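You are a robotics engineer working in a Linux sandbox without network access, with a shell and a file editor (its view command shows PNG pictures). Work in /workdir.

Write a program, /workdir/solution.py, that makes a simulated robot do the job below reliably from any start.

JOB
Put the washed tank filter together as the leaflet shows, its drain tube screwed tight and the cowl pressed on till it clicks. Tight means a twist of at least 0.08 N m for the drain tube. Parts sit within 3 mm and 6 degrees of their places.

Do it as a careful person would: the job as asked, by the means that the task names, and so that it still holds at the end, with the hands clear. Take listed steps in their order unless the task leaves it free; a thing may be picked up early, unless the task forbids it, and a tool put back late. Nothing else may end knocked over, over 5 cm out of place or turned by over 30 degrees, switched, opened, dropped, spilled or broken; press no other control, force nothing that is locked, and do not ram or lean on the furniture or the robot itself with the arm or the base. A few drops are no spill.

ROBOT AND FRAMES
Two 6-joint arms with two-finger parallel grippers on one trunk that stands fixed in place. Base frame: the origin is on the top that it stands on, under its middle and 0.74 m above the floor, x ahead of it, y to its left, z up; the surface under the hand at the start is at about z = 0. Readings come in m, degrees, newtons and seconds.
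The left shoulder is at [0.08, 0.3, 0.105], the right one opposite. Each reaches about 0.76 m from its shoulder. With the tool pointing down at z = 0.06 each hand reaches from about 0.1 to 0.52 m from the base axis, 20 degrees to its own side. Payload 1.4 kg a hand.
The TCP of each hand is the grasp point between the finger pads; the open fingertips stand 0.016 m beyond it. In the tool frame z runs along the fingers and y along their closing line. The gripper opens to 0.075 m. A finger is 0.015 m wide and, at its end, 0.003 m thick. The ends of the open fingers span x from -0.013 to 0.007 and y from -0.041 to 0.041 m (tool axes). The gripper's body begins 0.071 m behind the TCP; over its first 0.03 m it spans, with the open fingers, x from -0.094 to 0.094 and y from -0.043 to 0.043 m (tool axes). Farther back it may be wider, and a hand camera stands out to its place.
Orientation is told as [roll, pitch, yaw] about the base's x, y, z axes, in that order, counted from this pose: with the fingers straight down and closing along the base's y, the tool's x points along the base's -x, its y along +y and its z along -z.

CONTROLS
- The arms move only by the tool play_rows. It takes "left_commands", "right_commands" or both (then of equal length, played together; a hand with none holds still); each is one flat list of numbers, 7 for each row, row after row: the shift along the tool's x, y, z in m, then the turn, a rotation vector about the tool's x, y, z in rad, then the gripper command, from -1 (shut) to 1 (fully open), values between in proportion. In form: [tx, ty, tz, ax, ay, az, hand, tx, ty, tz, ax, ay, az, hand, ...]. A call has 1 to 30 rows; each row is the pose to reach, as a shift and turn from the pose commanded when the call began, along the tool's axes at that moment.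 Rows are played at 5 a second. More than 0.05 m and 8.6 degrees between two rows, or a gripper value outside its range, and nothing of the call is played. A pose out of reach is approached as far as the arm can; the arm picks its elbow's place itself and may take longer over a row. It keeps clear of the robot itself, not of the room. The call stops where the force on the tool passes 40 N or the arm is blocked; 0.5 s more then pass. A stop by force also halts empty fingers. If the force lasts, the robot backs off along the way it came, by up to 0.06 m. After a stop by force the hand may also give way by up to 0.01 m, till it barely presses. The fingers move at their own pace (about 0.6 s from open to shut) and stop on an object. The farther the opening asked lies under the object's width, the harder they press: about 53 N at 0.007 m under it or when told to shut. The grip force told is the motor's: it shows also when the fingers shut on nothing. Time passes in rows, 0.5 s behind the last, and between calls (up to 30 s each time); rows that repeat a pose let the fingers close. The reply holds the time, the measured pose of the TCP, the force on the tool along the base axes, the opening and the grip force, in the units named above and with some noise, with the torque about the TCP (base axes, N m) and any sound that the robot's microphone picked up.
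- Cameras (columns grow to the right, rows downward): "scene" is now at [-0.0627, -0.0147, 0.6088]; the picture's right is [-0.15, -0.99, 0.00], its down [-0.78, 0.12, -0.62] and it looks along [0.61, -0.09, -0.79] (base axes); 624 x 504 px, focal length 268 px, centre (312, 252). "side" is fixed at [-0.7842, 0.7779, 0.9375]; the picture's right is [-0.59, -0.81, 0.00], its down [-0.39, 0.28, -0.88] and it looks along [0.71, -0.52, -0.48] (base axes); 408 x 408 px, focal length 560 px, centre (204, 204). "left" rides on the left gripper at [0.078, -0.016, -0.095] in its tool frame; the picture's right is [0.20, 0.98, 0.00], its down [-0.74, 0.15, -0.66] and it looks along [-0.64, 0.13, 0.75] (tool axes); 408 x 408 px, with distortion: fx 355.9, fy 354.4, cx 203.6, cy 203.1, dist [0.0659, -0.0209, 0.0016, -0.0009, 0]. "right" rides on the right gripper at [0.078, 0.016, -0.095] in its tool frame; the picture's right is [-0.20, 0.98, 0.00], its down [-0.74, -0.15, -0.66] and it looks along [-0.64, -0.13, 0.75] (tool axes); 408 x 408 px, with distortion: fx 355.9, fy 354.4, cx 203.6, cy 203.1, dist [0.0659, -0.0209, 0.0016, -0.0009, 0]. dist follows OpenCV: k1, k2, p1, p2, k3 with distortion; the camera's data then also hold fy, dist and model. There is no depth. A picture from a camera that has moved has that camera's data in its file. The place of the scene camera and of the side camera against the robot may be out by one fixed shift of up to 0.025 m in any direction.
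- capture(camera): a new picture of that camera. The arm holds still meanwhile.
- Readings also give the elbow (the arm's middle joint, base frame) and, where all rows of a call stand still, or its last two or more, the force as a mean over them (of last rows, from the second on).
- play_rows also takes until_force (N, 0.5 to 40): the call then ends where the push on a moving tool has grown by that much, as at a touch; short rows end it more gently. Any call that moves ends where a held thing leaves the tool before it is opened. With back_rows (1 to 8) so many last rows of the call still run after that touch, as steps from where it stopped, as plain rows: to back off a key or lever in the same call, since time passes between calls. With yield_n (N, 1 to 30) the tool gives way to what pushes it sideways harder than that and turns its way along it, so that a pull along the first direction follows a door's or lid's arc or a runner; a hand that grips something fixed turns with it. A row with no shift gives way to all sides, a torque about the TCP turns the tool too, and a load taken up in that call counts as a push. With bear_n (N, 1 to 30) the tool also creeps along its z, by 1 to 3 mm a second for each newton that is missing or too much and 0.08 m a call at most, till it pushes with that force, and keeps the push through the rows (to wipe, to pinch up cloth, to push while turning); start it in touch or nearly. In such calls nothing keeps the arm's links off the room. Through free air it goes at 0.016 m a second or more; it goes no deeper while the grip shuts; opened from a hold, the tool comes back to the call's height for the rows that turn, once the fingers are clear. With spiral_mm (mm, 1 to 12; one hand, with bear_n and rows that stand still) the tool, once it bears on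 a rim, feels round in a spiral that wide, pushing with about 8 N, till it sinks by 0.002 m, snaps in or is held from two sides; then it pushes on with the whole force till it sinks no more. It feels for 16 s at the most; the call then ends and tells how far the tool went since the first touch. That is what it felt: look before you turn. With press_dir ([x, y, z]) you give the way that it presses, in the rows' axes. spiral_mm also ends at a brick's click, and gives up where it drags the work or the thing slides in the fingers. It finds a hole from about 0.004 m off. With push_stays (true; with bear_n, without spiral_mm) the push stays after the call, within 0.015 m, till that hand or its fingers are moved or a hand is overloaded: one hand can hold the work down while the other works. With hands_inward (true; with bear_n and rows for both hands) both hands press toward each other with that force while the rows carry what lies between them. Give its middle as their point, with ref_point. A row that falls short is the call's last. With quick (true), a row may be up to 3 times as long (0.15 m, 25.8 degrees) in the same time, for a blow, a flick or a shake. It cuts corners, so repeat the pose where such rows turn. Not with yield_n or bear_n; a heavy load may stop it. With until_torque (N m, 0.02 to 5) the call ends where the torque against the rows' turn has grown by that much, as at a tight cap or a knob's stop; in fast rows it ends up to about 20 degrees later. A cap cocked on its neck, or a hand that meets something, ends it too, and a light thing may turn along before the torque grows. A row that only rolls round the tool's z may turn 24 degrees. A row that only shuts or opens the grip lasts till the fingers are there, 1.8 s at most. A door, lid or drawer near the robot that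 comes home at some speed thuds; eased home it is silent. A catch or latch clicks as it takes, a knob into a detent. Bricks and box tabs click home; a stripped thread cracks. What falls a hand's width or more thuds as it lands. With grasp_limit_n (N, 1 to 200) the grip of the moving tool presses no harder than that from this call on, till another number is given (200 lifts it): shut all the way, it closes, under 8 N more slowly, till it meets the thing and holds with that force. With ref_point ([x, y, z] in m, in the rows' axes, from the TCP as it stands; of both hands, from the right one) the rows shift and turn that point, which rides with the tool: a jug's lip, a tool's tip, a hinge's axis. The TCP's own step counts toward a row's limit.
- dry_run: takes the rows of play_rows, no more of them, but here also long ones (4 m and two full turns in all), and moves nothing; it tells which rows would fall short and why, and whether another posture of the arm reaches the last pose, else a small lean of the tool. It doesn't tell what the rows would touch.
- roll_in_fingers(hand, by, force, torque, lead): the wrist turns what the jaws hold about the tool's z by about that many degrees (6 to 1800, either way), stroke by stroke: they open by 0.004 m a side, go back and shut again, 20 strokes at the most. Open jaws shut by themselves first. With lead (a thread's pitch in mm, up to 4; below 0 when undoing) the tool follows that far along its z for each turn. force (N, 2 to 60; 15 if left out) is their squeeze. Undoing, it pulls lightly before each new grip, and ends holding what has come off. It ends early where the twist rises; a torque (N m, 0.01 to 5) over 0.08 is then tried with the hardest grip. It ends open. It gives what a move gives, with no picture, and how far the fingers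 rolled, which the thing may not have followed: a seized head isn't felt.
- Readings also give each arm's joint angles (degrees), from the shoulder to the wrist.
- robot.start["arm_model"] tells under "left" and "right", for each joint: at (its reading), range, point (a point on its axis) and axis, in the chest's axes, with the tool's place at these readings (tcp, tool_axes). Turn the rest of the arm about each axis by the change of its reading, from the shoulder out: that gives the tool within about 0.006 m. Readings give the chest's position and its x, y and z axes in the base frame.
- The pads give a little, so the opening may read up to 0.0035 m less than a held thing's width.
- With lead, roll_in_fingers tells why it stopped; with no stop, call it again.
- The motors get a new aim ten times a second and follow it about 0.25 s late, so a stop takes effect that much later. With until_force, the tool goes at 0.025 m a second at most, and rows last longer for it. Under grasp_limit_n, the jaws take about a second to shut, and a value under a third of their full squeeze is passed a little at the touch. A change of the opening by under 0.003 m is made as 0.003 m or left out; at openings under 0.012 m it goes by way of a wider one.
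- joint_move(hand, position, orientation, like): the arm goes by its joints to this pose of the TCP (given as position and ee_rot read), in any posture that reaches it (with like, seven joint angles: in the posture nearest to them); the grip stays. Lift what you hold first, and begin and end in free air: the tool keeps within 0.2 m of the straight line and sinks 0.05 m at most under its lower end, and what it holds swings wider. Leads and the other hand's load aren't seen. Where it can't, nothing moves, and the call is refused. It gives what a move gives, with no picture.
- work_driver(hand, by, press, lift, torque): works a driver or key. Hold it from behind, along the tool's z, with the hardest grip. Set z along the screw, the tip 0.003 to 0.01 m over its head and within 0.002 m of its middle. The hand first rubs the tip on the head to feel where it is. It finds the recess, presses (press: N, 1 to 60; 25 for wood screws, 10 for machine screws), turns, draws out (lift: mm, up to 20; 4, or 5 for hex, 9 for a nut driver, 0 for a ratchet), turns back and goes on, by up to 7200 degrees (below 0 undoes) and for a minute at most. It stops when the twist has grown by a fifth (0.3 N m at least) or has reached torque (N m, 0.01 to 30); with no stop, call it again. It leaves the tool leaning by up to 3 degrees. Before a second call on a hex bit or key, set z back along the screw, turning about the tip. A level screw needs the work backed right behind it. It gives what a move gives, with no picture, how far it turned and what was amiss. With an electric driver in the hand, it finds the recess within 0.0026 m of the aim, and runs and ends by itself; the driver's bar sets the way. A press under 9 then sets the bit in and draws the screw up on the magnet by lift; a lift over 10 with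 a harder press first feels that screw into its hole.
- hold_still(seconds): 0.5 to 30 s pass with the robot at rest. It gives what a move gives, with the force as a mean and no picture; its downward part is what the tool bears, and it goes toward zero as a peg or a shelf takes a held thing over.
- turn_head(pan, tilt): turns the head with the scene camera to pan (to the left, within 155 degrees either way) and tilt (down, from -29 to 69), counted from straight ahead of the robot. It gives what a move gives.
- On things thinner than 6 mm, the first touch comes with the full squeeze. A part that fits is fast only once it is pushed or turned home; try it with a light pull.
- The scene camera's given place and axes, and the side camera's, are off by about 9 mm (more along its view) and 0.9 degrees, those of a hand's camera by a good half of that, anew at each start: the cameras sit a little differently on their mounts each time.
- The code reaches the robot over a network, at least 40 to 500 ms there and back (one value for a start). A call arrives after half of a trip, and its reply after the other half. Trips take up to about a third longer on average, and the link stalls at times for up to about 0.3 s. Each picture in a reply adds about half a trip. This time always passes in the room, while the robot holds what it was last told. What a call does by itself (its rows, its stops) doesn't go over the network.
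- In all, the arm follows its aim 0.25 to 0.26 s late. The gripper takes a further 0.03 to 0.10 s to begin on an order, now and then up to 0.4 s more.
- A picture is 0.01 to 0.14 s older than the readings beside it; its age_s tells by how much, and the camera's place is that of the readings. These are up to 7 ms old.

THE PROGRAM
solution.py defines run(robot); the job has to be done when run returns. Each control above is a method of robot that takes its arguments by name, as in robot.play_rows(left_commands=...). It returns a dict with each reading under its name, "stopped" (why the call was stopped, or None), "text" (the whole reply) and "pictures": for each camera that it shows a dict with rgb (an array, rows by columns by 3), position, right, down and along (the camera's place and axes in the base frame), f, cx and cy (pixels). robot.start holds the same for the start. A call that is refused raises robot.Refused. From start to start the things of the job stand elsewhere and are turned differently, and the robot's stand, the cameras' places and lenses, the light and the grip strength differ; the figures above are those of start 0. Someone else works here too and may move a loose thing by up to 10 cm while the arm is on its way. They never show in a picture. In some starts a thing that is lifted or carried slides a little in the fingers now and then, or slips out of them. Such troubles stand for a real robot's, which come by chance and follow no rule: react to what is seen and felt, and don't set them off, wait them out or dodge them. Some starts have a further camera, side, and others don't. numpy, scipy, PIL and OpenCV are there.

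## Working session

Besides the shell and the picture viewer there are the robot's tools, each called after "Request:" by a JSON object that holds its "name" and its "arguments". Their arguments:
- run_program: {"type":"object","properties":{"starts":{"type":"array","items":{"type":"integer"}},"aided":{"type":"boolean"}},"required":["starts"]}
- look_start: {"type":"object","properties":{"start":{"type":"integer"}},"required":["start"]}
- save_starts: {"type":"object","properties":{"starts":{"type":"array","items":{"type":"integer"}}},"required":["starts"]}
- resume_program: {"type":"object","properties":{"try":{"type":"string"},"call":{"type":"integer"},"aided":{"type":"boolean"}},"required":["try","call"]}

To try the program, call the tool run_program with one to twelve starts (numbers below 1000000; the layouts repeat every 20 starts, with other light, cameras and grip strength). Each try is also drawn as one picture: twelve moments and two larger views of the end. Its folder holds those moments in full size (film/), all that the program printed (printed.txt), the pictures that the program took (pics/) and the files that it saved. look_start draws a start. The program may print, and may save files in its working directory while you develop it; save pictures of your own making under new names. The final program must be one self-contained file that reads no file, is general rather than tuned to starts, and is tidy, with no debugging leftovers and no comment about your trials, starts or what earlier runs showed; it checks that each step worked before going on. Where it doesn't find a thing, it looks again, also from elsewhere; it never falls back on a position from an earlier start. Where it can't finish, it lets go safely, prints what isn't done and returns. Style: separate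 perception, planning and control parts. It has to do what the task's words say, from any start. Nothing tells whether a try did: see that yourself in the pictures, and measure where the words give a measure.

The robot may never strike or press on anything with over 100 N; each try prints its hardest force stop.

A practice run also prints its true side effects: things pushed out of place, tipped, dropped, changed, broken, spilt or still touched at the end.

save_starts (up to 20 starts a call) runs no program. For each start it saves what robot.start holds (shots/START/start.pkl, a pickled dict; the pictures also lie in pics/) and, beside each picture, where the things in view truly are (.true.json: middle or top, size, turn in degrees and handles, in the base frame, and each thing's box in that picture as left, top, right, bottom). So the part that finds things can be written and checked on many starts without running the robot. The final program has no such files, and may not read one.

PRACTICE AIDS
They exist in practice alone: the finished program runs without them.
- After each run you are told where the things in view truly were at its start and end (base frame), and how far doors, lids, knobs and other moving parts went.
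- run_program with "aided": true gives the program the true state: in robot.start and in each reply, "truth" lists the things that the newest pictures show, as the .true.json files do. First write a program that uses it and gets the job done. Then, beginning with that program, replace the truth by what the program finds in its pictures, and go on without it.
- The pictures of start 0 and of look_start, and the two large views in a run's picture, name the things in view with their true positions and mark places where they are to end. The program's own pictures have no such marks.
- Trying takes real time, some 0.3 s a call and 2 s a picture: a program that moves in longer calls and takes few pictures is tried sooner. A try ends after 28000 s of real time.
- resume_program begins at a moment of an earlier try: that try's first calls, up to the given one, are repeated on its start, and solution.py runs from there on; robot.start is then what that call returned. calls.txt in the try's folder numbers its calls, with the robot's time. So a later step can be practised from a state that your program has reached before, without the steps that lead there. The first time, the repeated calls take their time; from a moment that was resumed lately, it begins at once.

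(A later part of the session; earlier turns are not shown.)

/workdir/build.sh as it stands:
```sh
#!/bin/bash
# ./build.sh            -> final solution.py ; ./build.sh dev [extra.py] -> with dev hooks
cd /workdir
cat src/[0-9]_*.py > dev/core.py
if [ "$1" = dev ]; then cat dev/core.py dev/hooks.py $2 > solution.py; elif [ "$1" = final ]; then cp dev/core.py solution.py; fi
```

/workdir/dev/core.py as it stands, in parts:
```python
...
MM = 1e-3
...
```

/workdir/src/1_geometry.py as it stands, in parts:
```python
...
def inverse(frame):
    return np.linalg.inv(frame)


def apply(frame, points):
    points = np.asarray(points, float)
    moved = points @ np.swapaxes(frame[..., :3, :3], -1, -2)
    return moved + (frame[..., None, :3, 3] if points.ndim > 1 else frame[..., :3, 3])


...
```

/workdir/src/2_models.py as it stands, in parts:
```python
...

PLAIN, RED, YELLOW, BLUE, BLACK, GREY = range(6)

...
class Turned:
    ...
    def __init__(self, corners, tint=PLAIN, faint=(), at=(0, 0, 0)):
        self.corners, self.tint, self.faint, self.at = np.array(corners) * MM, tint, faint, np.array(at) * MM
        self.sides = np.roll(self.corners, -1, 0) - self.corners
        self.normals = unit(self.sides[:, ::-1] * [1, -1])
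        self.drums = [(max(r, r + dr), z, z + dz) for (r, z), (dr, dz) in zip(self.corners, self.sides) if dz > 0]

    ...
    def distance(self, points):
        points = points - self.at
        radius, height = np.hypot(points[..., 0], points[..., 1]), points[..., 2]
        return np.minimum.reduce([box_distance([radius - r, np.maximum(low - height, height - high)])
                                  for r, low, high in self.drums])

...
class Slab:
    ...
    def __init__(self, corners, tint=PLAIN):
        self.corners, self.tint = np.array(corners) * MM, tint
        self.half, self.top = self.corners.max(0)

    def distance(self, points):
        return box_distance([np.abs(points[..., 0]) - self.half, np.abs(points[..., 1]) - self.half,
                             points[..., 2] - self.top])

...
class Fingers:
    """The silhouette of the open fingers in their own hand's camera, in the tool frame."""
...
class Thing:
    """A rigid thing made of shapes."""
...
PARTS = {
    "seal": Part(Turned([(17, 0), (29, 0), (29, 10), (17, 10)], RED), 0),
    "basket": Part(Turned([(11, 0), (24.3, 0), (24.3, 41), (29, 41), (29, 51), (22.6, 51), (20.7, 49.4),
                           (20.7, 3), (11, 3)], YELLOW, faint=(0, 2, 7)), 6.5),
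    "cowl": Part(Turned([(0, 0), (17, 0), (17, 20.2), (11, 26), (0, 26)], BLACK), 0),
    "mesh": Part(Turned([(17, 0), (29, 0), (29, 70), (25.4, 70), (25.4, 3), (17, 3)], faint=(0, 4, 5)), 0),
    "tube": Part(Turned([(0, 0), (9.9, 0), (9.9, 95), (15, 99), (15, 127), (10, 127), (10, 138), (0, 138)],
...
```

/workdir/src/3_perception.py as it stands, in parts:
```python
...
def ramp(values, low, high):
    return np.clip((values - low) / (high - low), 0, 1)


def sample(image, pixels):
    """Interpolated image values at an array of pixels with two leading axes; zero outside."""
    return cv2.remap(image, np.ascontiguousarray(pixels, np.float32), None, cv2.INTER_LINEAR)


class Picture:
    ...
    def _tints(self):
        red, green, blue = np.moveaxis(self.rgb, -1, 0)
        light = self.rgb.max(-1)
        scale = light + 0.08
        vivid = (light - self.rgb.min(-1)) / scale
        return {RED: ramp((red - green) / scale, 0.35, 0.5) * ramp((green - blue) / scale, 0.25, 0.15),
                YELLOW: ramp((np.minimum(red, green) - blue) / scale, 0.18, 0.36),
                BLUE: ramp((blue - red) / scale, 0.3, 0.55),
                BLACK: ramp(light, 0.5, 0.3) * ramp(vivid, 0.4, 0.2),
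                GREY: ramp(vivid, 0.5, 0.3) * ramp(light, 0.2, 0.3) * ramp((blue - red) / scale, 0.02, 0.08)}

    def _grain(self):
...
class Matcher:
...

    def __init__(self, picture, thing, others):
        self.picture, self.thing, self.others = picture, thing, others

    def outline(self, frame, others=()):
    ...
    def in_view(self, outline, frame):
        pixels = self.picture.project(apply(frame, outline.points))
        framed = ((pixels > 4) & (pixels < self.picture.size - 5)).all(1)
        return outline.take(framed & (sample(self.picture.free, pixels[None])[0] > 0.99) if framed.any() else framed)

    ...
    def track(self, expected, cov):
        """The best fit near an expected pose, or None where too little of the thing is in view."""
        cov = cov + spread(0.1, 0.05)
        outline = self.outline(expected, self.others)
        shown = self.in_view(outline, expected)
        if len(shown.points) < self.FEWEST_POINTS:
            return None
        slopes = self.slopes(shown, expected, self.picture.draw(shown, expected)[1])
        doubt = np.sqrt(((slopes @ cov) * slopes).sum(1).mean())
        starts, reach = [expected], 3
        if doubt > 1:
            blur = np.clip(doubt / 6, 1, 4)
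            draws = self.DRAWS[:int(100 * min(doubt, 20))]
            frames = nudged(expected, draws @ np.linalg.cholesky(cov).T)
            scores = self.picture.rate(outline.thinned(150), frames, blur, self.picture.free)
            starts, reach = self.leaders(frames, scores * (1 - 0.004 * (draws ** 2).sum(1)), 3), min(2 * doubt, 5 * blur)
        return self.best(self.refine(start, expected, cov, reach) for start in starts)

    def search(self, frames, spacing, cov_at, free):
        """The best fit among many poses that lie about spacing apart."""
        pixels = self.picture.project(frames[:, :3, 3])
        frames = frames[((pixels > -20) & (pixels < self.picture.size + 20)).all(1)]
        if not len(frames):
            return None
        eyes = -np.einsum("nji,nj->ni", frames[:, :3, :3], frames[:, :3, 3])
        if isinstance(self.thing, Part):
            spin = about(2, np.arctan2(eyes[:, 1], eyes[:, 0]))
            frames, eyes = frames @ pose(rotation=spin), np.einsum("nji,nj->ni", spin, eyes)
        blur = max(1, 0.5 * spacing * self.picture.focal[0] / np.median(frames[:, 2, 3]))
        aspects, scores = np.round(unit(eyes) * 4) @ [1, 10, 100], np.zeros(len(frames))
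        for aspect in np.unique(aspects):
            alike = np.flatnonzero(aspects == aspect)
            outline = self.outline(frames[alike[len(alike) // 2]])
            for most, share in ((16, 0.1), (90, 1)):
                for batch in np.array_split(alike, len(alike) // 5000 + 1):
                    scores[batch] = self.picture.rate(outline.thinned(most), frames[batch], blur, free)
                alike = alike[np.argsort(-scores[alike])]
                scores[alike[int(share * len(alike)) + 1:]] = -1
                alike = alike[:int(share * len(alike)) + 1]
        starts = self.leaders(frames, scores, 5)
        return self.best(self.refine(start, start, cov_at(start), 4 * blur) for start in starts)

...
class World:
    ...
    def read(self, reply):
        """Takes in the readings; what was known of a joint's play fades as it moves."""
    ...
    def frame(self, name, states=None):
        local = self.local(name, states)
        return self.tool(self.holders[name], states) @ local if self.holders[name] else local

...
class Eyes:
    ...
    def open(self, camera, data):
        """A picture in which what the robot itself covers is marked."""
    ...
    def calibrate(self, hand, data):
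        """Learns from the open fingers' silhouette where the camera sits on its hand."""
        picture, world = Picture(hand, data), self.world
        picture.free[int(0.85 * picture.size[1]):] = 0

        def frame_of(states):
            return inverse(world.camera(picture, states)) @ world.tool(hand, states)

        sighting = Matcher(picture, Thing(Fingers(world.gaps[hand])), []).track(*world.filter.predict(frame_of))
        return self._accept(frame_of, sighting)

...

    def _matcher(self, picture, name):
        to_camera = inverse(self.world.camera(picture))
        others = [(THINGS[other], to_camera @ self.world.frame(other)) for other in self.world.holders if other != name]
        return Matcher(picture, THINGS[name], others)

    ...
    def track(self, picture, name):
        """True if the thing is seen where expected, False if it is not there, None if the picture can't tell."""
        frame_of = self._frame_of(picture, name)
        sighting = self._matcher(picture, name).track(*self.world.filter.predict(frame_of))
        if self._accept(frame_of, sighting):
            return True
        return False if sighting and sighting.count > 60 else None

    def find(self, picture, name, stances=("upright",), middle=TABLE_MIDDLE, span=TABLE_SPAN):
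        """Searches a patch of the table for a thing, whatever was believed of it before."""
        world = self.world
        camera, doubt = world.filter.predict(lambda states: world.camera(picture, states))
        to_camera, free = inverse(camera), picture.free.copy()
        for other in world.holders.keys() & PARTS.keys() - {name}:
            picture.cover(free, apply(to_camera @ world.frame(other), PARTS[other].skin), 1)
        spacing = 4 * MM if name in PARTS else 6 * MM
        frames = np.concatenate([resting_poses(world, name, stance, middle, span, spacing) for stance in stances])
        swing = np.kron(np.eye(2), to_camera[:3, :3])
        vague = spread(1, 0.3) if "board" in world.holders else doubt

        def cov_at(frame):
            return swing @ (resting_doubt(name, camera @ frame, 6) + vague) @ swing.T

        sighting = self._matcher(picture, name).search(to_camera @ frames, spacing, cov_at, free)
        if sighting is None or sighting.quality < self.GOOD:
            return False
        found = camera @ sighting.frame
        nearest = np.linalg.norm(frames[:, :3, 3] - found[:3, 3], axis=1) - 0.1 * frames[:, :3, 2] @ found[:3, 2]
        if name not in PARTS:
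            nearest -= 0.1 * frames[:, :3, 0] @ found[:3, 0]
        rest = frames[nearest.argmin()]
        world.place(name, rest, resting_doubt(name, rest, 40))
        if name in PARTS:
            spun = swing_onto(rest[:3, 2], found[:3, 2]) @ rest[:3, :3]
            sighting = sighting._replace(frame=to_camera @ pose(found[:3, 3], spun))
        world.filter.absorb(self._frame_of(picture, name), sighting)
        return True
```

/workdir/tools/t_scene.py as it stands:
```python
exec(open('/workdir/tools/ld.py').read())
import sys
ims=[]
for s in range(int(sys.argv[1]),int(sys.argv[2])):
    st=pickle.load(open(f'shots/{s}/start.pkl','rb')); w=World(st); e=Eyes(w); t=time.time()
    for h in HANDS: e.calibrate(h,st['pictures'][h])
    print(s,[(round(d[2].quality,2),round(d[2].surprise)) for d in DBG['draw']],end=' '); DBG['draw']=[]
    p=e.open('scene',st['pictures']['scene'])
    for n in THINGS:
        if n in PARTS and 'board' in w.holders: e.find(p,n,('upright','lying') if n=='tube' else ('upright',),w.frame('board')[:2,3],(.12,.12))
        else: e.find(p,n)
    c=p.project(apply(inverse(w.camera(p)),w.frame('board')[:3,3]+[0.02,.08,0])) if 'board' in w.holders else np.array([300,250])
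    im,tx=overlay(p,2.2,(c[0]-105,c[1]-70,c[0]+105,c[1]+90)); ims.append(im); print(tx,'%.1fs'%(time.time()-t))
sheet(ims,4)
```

View /tmp/s.png

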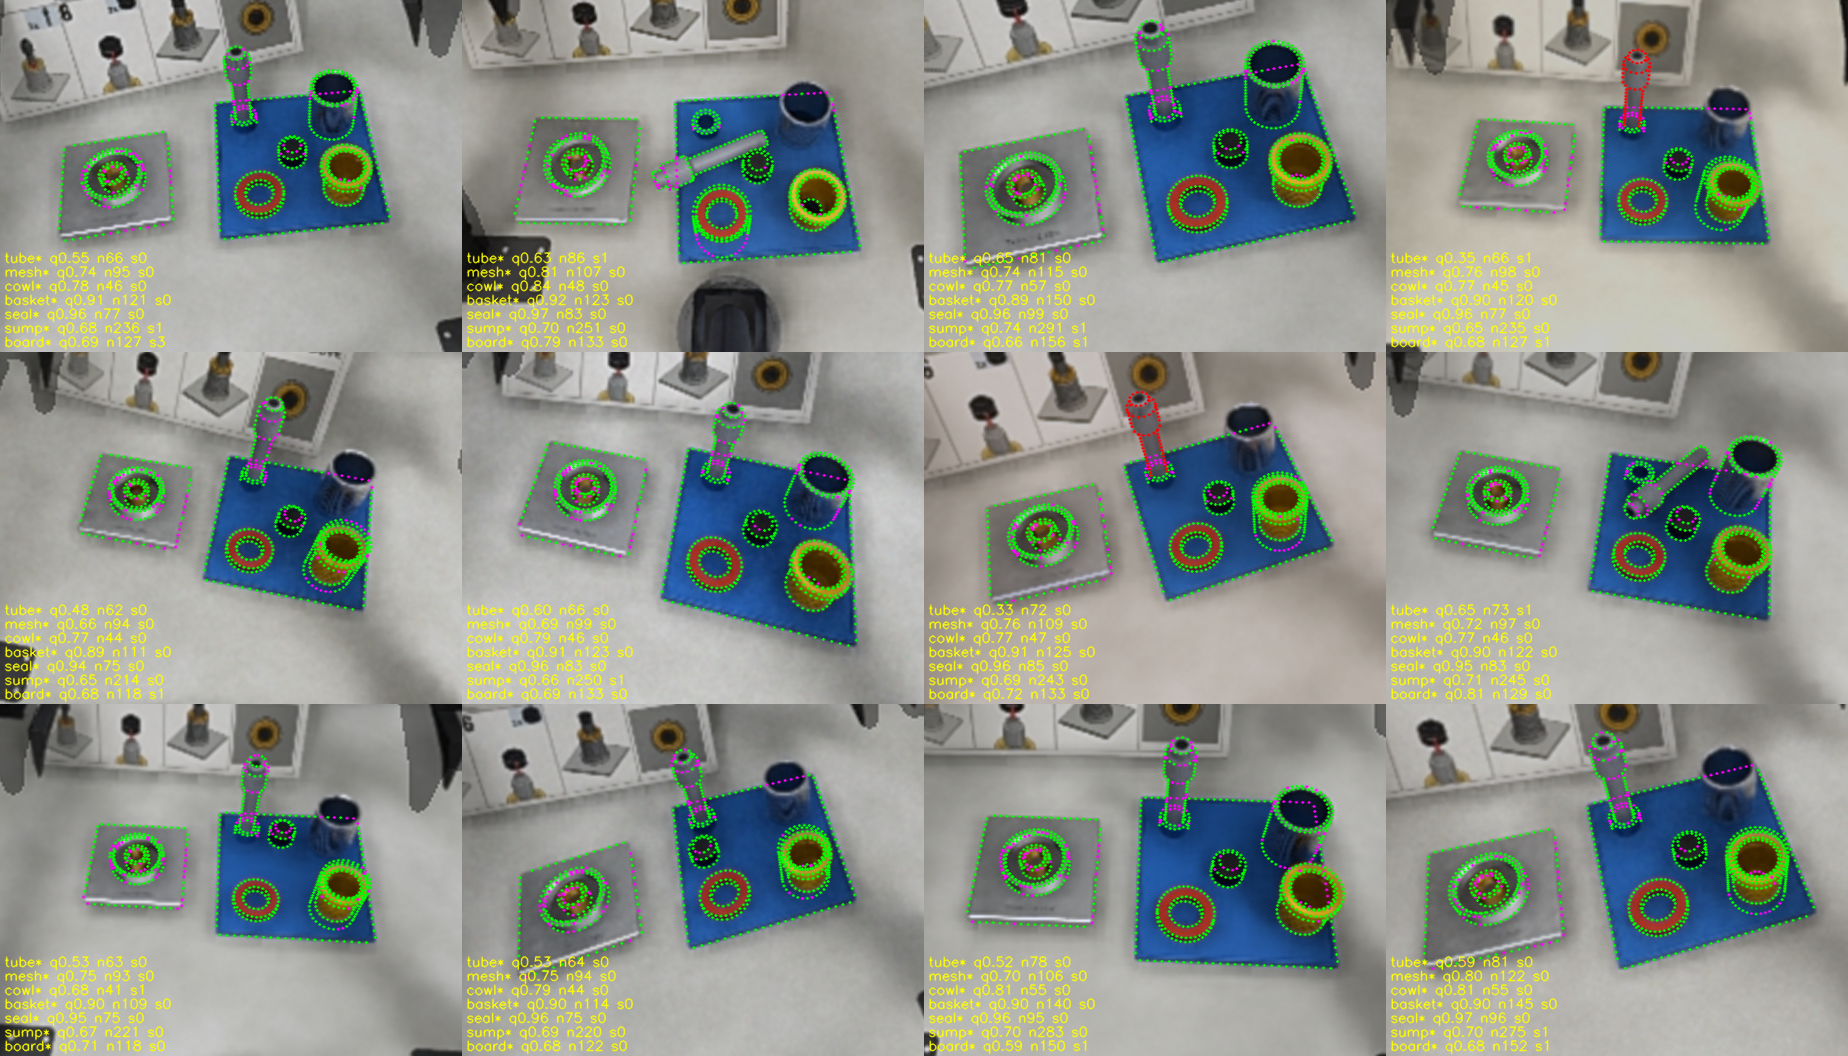

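```bash
cd /workdir; python - <<'E'
s=open('src/3_perception.py').read()
s=s.replace('''        return {RED: ramp((red - green) / scale, 0.35, 0.5) * ramp((green - blue) / scale, 0.25, 0.15),
                YELLOW: ramp((np.minimum(red, green) - blue) / scale, 0.18, 0.36),
                BLUE: ramp((blue - red) / scale, 0.3, 0.55),
                BLACK: ramp(light, 0.5, 0.3) * ramp(vivid, 0.4, 0.2),
                GREY: ramp(vivid, 0.5, 0.3) * ramp(light, 0.2, 0.3) * ramp((blue - red) / scale, 0.02, 0.08)}
''','''        cool = (blue - red) / scale
        return {RED: ramp((red - green) / scale, 0.35, 0.5) * ramp((green - blue) / scale, 0.25, 0.15),
                YELLOW: ramp((np.minimum(red, green) - blue) / scale, 0.18, 0.36),
                BLUE: ramp(cool, 0.3, 0.55),
                BLACK: ramp(light, 0.5, 0.3) * ramp(vivid, 0.4, 0.2),
                GREY: ramp(vivid, 0.55, 0.35) * ramp(light, 0.15, 0.25) * ramp(cool, -0.15, 0.05),
                STEEL: ramp(cool, -0.4, -0.2)}
''')
s=s.replace('''    def __init__(self, picture, thing, others):
        self.picture, self.thing, self.others = picture, thing, others
''','''    def __init__(self, picture, thing, others, free):
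        self.picture, self.thing, self.others, self.free = picture, thing, others, free
''')
s=s.replace("sample(self.picture.free, pixels[None])","sample(self.free, pixels[None])")
s=s.replace("frames, blur, self.picture.free)","frames, blur, self.free)")
s=s.replace("def search(self, frames, spacing, cov_at, free):","def search(self, frames, spacing, cov_at):").replace("frames[batch], blur, free)","frames[batch], blur, self.free)")
s=s.replace("Thing(Fingers(world.gaps[hand])), []).track","Thing(Fingers(world.gaps[hand])), [], picture.free).track")
s=s.replace("def _matcher(self, picture, name):","def _matcher(self, picture, name, free):").replace("THINGS[name], others)","THINGS[name], others, free)")
s=s.replace("self._matcher(picture, name).track","self._matcher(picture, name, picture.free).track")
s=s.replace("self._matcher(picture, name).search(to_camera @ frames, spacing, cov_at, free)","self._matcher(picture, name, free).search(to_camera @ frames, spacing, cov_at)")
s=s.replace('''        swing = np.kron(np.eye(2), to_camera[:3, :3])
''','''        for other in world.holders.keys() & PARTS.keys() - {name}:
            frames = frames[PARTS[other].distance(apply(inverse(world.frame(other)), frames[:, :3, 3])) > 4 * MM]
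        swing = np.kron(np.eye(2), to_camera[:3, :3])
''')
open('src/3_perception.py','w').write(s)
s=open('src/2_models.py').read()
s=s.replace("BLACK, GREY = range(6)","BLACK, GREY, STEEL = range(7)").replace("(17, 3)], faint=(0, 4, 5))","(17, 3)], STEEL, faint=(0, 4, 5))")
open('src/2_models.py','w').write(s)
E
./build.sh; sed -i 's/round(d\[2\].quality,2)/float(round(d[2].quality,2))/' tools/t_scene.py; (python tools/t_scene.py 20 40 > /tmp/o2; cp /tmp/s.png /tmp/s2.png) & sleep 8; python tools/t_scene.py 0 20 | cut -c1-220; wait; cat /tmp/o2 | cut -c1-220
```

```text
0 [(0.98, 11), (0.98, 4)] board* q0.69 n127 s3 | sump* q0.68 n236 s1 | seal* q0.96 n77 s0 | basket* q0.91 n121 s0 | cowl* q0.78 n46 s0 | mesh* q0.74 n95 s0 | tube* q0.55 n66 s0 4.9s
1 [(0.98, 4), (0.93, 1)] board* q0.79 n133 s0 | sump* q0.70 n251 s0 | seal* q0.97 n83 s0 | basket* q0.92 n123 s0 | cowl* q0.84 n48 s0 | mesh* q0.78 n100 s0 | tube* q0.61 n82 s1 5.0s
2 [(0.98, 1), (0.97, 6)] board* q0.66 n156 s1 | sump* q0.74 n291 s1 | seal* q0.96 n99 s0 | basket* q0.89 n150 s0 | cowl* q0.77 n57 s0 | mesh* q0.74 n115 s0 | tube* q0.65 n81 s0 4.9s
3 [(0.98, 9), (0.98, 2)] board* q0.68 n127 s1 | sump* q0.65 n235 s0 | seal* q0.96 n77 s0 | basket* q0.90 n120 s0 | cowl* q0.77 n45 s0 | mesh* q0.65 n93 s0 | tube* q0.50 n66 s0 4.8s
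4 [(0.96, 5), (0.98, 9)] board* q0.68 n118 s1 | sump* q0.65 n214 s0 | seal* q0.94 n75 s0 | basket* q0.89 n111 s0 | cowl* q0.77 n44 s0 | mesh* q0.63 n84 s0 | tube* q0.47 n62 s0 4.7s
5 [(0.97, 2), (0.98, 3)] board* q0.69 n133 s0 | sump* q0.66 n250 s1 | seal* q0.96 n83 s0 | basket* q0.91 n123 s0 | cowl* q0.79 n46 s0 | mesh* q0.69 n99 s0 | tube* q0.60 n66 s0 5.5s
6 [(0.97, 7), (0.97, 12)] board* q0.72 n133 s0 | sump* q0.69 n243 s0 | seal* q0.96 n85 s0 | basket* q0.91 n125 s0 | cowl* q0.77 n47 s0 | mesh* q0.72 n99 s0 | tube* q0.60 n72 s0 5.1s
7 [(0.98, 4), (0.98, 4)] board* q0.81 n129 s0 | sump* q0.71 n245 s0 | seal* q0.95 n83 s0 | basket* q0.90 n122 s0 | cowl* q0.77 n46 s0 | mesh* q0.72 n97 s0 | tube* q0.65 n73 s1 5.1s
8 [(0.97, 6), (0.99, 6)] board* q0.71 n118 s0 | sump* q0.67 n221 s0 | seal* q0.95 n75 s0 | basket* q0.90 n109 s0 | cowl* q0.68 n41 s1 | mesh* q0.71 n85 s0 | tube* q0.55 n64 s1 5.2s
9 [(0.98, 6), (0.98, 4)] board* q0.68 n122 s0 | sump* q0.69 n220 s0 | seal* q0.96 n75 s0 | basket* q0.90 n114 s0 | cowl* q0.79 n44 s0 | mesh* q0.75 n90 s0 | tube* q0.54 n64 s0 4.9s
10 [(0.98, 4), (0.98, 7)] board* q0.59 n150 s1 | sump* q0.70 n283 s0 | seal* q0.96 n95 s0 | basket* q0.90 n140 s0 | cowl* q0.81 n55 s0 | mesh* q0.71 n104 s0 | tube* q0.52 n78 s0 5.1s
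11 [(0.97, 3), (0.98, 1)] board* q0.68 n152 s1 | sump* q0.70 n275 s1 | seal* q0.97 n96 s0 | basket* q0.90 n145 s0 | cowl* q0.81 n55 s0 | mesh* q0.66 n113 s0 | tube* q0.58 n82 s0 5.6s
12 [(0.98, 1), (0.98, 1)] board* q0.74 n152 s1 | sump* q0.73 n280 s0 | seal* q0.96 n96 s0 | basket* q0.90 n146 s0 | cowl* q0.73 n55 s0 | mesh* q0.69 n108 s0 | tube* q0.56 n91 s0 4.8s
13 [(0.98, 2), (0.98, 2)] board* q0.75 n123 s1 | sump* q0.69 n231 s0 | seal* q0.95 n77 s0 | basket* q0.92 n117 s0 | cowl* q0.77 n45 s0 | mesh* q0.67 n92 s0 | tube* q0.64 n74 s0 4.9s
14 [(0.95, 2), (0.97, 2)] board* q0.68 n143 s1 | sump* q0.70 n251 s2 | seal* q0.96 n91 s0 | basket* q0.90 n139 s0 | cowl* q0.69 n53 s0 | mesh* q0.69 n109 s0 | tube* q0.66 n76 s0 4.8s
15 [(0.98, 2), (0.99, 3)] board* q0.65 n157 s0 | sump* q0.76 n294 s0 | seal* q0.96 n100 s0 | basket* q0.91 n150 s0 | cowl* q0.82 n57 s0 | mesh* q0.77 n110 s0 | tube* q0.57 n83 s1 4.7s
16 [(0.97, 5), (0.98, 3)] board* q0.77 n127 s1 | sump* q0.64 n236 s0 | seal* q0.95 n77 s0 | basket* q0.92 n119 s0 | cowl* q0.72 n45 s0 | mesh* q0.67 n95 s0 | tube* q0.49 n79 s1 4.9s
17 [(0.96, 3), (0.98, 2)] board* q0.70 n133 s0 | sump* q0.68 n247 s0 | seal* q0.95 n83 s0 | basket* q0.91 n125 s0 | cowl* q0.74 n46 s0 | mesh* q0.69 n99 s0 | tube* q0.56 n70 s0 4.5s
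18 [(0.97, 5), (0.97, 6)] board* q0.78 n143 s0 | sump* q0.76 n266 s0 | seal* q0.96 n92 s0 | basket* q0.91 n137 s0 | cowl* q0.81 n53 s0 | mesh* q0.75 n107 s0 | tube* q0.71 n91 s0 4.1s
19 [(0.97, 4), (0.98, 1)] board* q0.78 n139 s0 | sump* q0.74 n259 s0 | seal* q0.96 n89 s0 | basket* q0.90 n134 s0 | cowl* q0.66 n48 s0 | mesh* q0.66 n103 s0 | tube* q0.57 n79 s1 4.1s
20 [(0.98, 2), (0.98, 6)] board* q0.70 n123 s1 | sump* q0.68 n237 s1 | seal* q0.95 n77 s0 | basket* q0.91 n117 s0 | cowl* q0.76 n45 s0 | mesh* q0.75 n93 s0 | tube* q0.52 n66 s0 4.3s
21 [(0.99, 6), (0.94, 2)] board* q0.76 n173 s1 | sump* q0.72 n322 s2 | seal* q0.97 n109 s0 | basket* q0.94 n162 s0 | cowl* q0.74 n61 s0 | mesh* q0.72 n130 s0 | tube* q0.63 n102 s1 4.3s
22 [(0.97, 4), (0.97, 6)] board* q0.70 n162 s0 | sump* q0.70 n298 s1 | seal* q0.96 n102 s0 | basket* q0.92 n154 s1 | cowl* q0.68 n58 s0 | mesh* q0.68 n122 s0 | tube* q0.59 n85 s0 5.0s
23 [(0.96, 2), (0.97, 0)] board* q0.69 n122 s2 | sump* q0.71 n225 s0 | seal* q0.96 n76 s0 | basket* q0.91 n114 s0 | cowl* q0.79 n45 s0 | mesh* q0.67 n89 s0 | tube* q0.51 n67 s0 4.7s
24 [(0.95, 6), (0.98, 4)] board* q0.68 n122 s0 | sump* q0.65 n226 s0 | seal* q0.95 n75 s0 | basket* q0.91 n114 s0 | cowl* q0.78 n44 s0 | mesh* q0.67 n89 s0 | tube* q0.42 n75 s0 5.0s
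25 [(0.97, 6), (0.98, 9)] board* q0.71 n152 s0 | sump* q0.75 n281 s0 | seal* q0.96 n96 s0 | basket* q0.91 n147 s0 | cowl* q0.69 n55 s0 | mesh* q0.73 n114 s0 | tube* q0.63 n80 s0 4.6s
26 [(0.97, 1), (0.98, 3)] board* q0.70 n122 s0 | sump* q0.71 n224 s0 | seal* q0.97 n75 s0 | basket* q0.90 n114 s0 | cowl* q0.83 n44 s0 | mesh* q0.73 n89 s0 | tube* q0.57 n64 s0 5.2s
27 [(0.97, 3), (0.98, 5)] board* q0.76 n118 s1 | sump* q0.68 n212 s0 | seal* q0.95 n75 s0 | basket* q0.92 n110 s0 | cowl* q0.74 n44 s0 | mesh* q0.68 n85 s0 | tube* q0.59 n71 s1 4.7s
28 [(0.98, 3), (0.98, 2)] board* q0.67 n138 s1 | sump* q0.69 n260 s0 | seal* q0.95 n88 s0 | basket* q0.93 n131 s0 | cowl* q0.76 n46 s0 | mesh* q0.77 n101 s0 | tube* q0.49 n74 s0 4.9s
29 [(0.97, 8), (0.99, 2)] board* q0.69 n162 s2 | sump* q0.75 n294 s1 | seal* q0.96 n105 s0 | basket* q0.91 n157 s0 | cowl* q0.71 n58 s0 | mesh* q0.69 n122 s0 | tube* q0.61 n85 s0 4.9s
30 [(0.98, 6), (0.97, 3)] board* q0.63 n129 s1 | sump* q0.70 n242 s1 | seal* q0.96 n81 s0 | basket* q0.90 n122 s0 | cowl* q0.73 n46 s0 | mesh* q0.75 n89 s0 | tube* q0.53 n70 s0 5.2s
31 [(0.98, 7), (0.98, 7)] board* q0.68 n133 s0 | sump* q0.67 n246 s0 | seal* q0.95 n85 s0 | basket* q0.92 n127 s0 | cowl* q0.73 n48 s0 | mesh* q0.63 n99 s0 | tube* q0.50 n72 s0 4.9s
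32 [(0.98, 4), (0.99, 4)] board* q0.71 n127 s1 | sump* q0.69 n228 s0 | seal* q0.96 n77 s0 | basket* q0.92 n118 s0 | cowl* q0.68 n45 s0 | mesh* q0.72 n86 s0 | tube* q0.51 n70 s1 4.9s
33 [(0.98, 8), (0.98, 2)] board* q0.80 n146 s1 | sump* q0.71 n266 s0 | seal* q0.96 n95 s0 | basket* q0.92 n140 s0 | cowl* q0.79 n55 s0 | mesh* q0.67 n109 s0 | tube* q0.61 n90 s0 4.8s
34 [(0.94, 5), (0.97, 6)] board* q0.64 n133 s0 | sump* q0.70 n247 s0 | seal* q0.97 n83 s0 | basket* q0.89 n127 s0 | cowl* q0.73 n48 s0 | mesh* q0.72 n101 s0 | tube* q0.61 n73 s0 4.5s
35 [(0.98, 6), (0.99, 2)] board* q0.62 n118 s1 | sump* q0.71 n224 s1 | seal* q0.95 n75 s0 | basket* q0.90 n114 s0 | cowl* q0.79 n44 s0 | mesh* q0.82 n80 s0 | tube* q0.53 n66 s0 4.7s
36 [(0.98, 3), (0.98, 7)] board* q0.81 n156 s0 | sump* q0.74 n281 s0 | seal* q0.96 n96 s0 | basket* q0.91 n148 s0 | cowl* q0.72 n56 s0 | mesh* q0.73 n115 s0 | tube* q0.60 n96 s1 5.0s
37 [(0.91, 3), (0.98, 3)] board* q0.69 n150 s1 | sump* q0.75 n271 s0 | seal* q0.96 n95 s0 | basket* q0.90 n144 s0 | cowl* q0.80 n55 s0 | mesh* q0.71 n110 s0 | tube* q0.51 n78 s0 5.0s
38 [(0.98, 5), (0.98, 3)] board* q0.73 n127 s1 | sump* q0.71 n231 s0 | seal* q0.95 n77 s0 | basket* q0.91 n121 s0 | cowl* q0.77 n45 s0 | mesh* q0.71 n94 s0 | tube* q0.66 n82 s3 4.8s
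39 [(0.98, 2), (0.98, 4)] board* q0.76 n138 s2 | sump* q0.67 n249 s1 | seal* q0.96 n86 s0 | basket* q0.92 n131 s0 | cowl* q0.71 n48 s0 | mesh* q0.67 n101 s0 | tube* q0.61 n72 s4 5.0s
```

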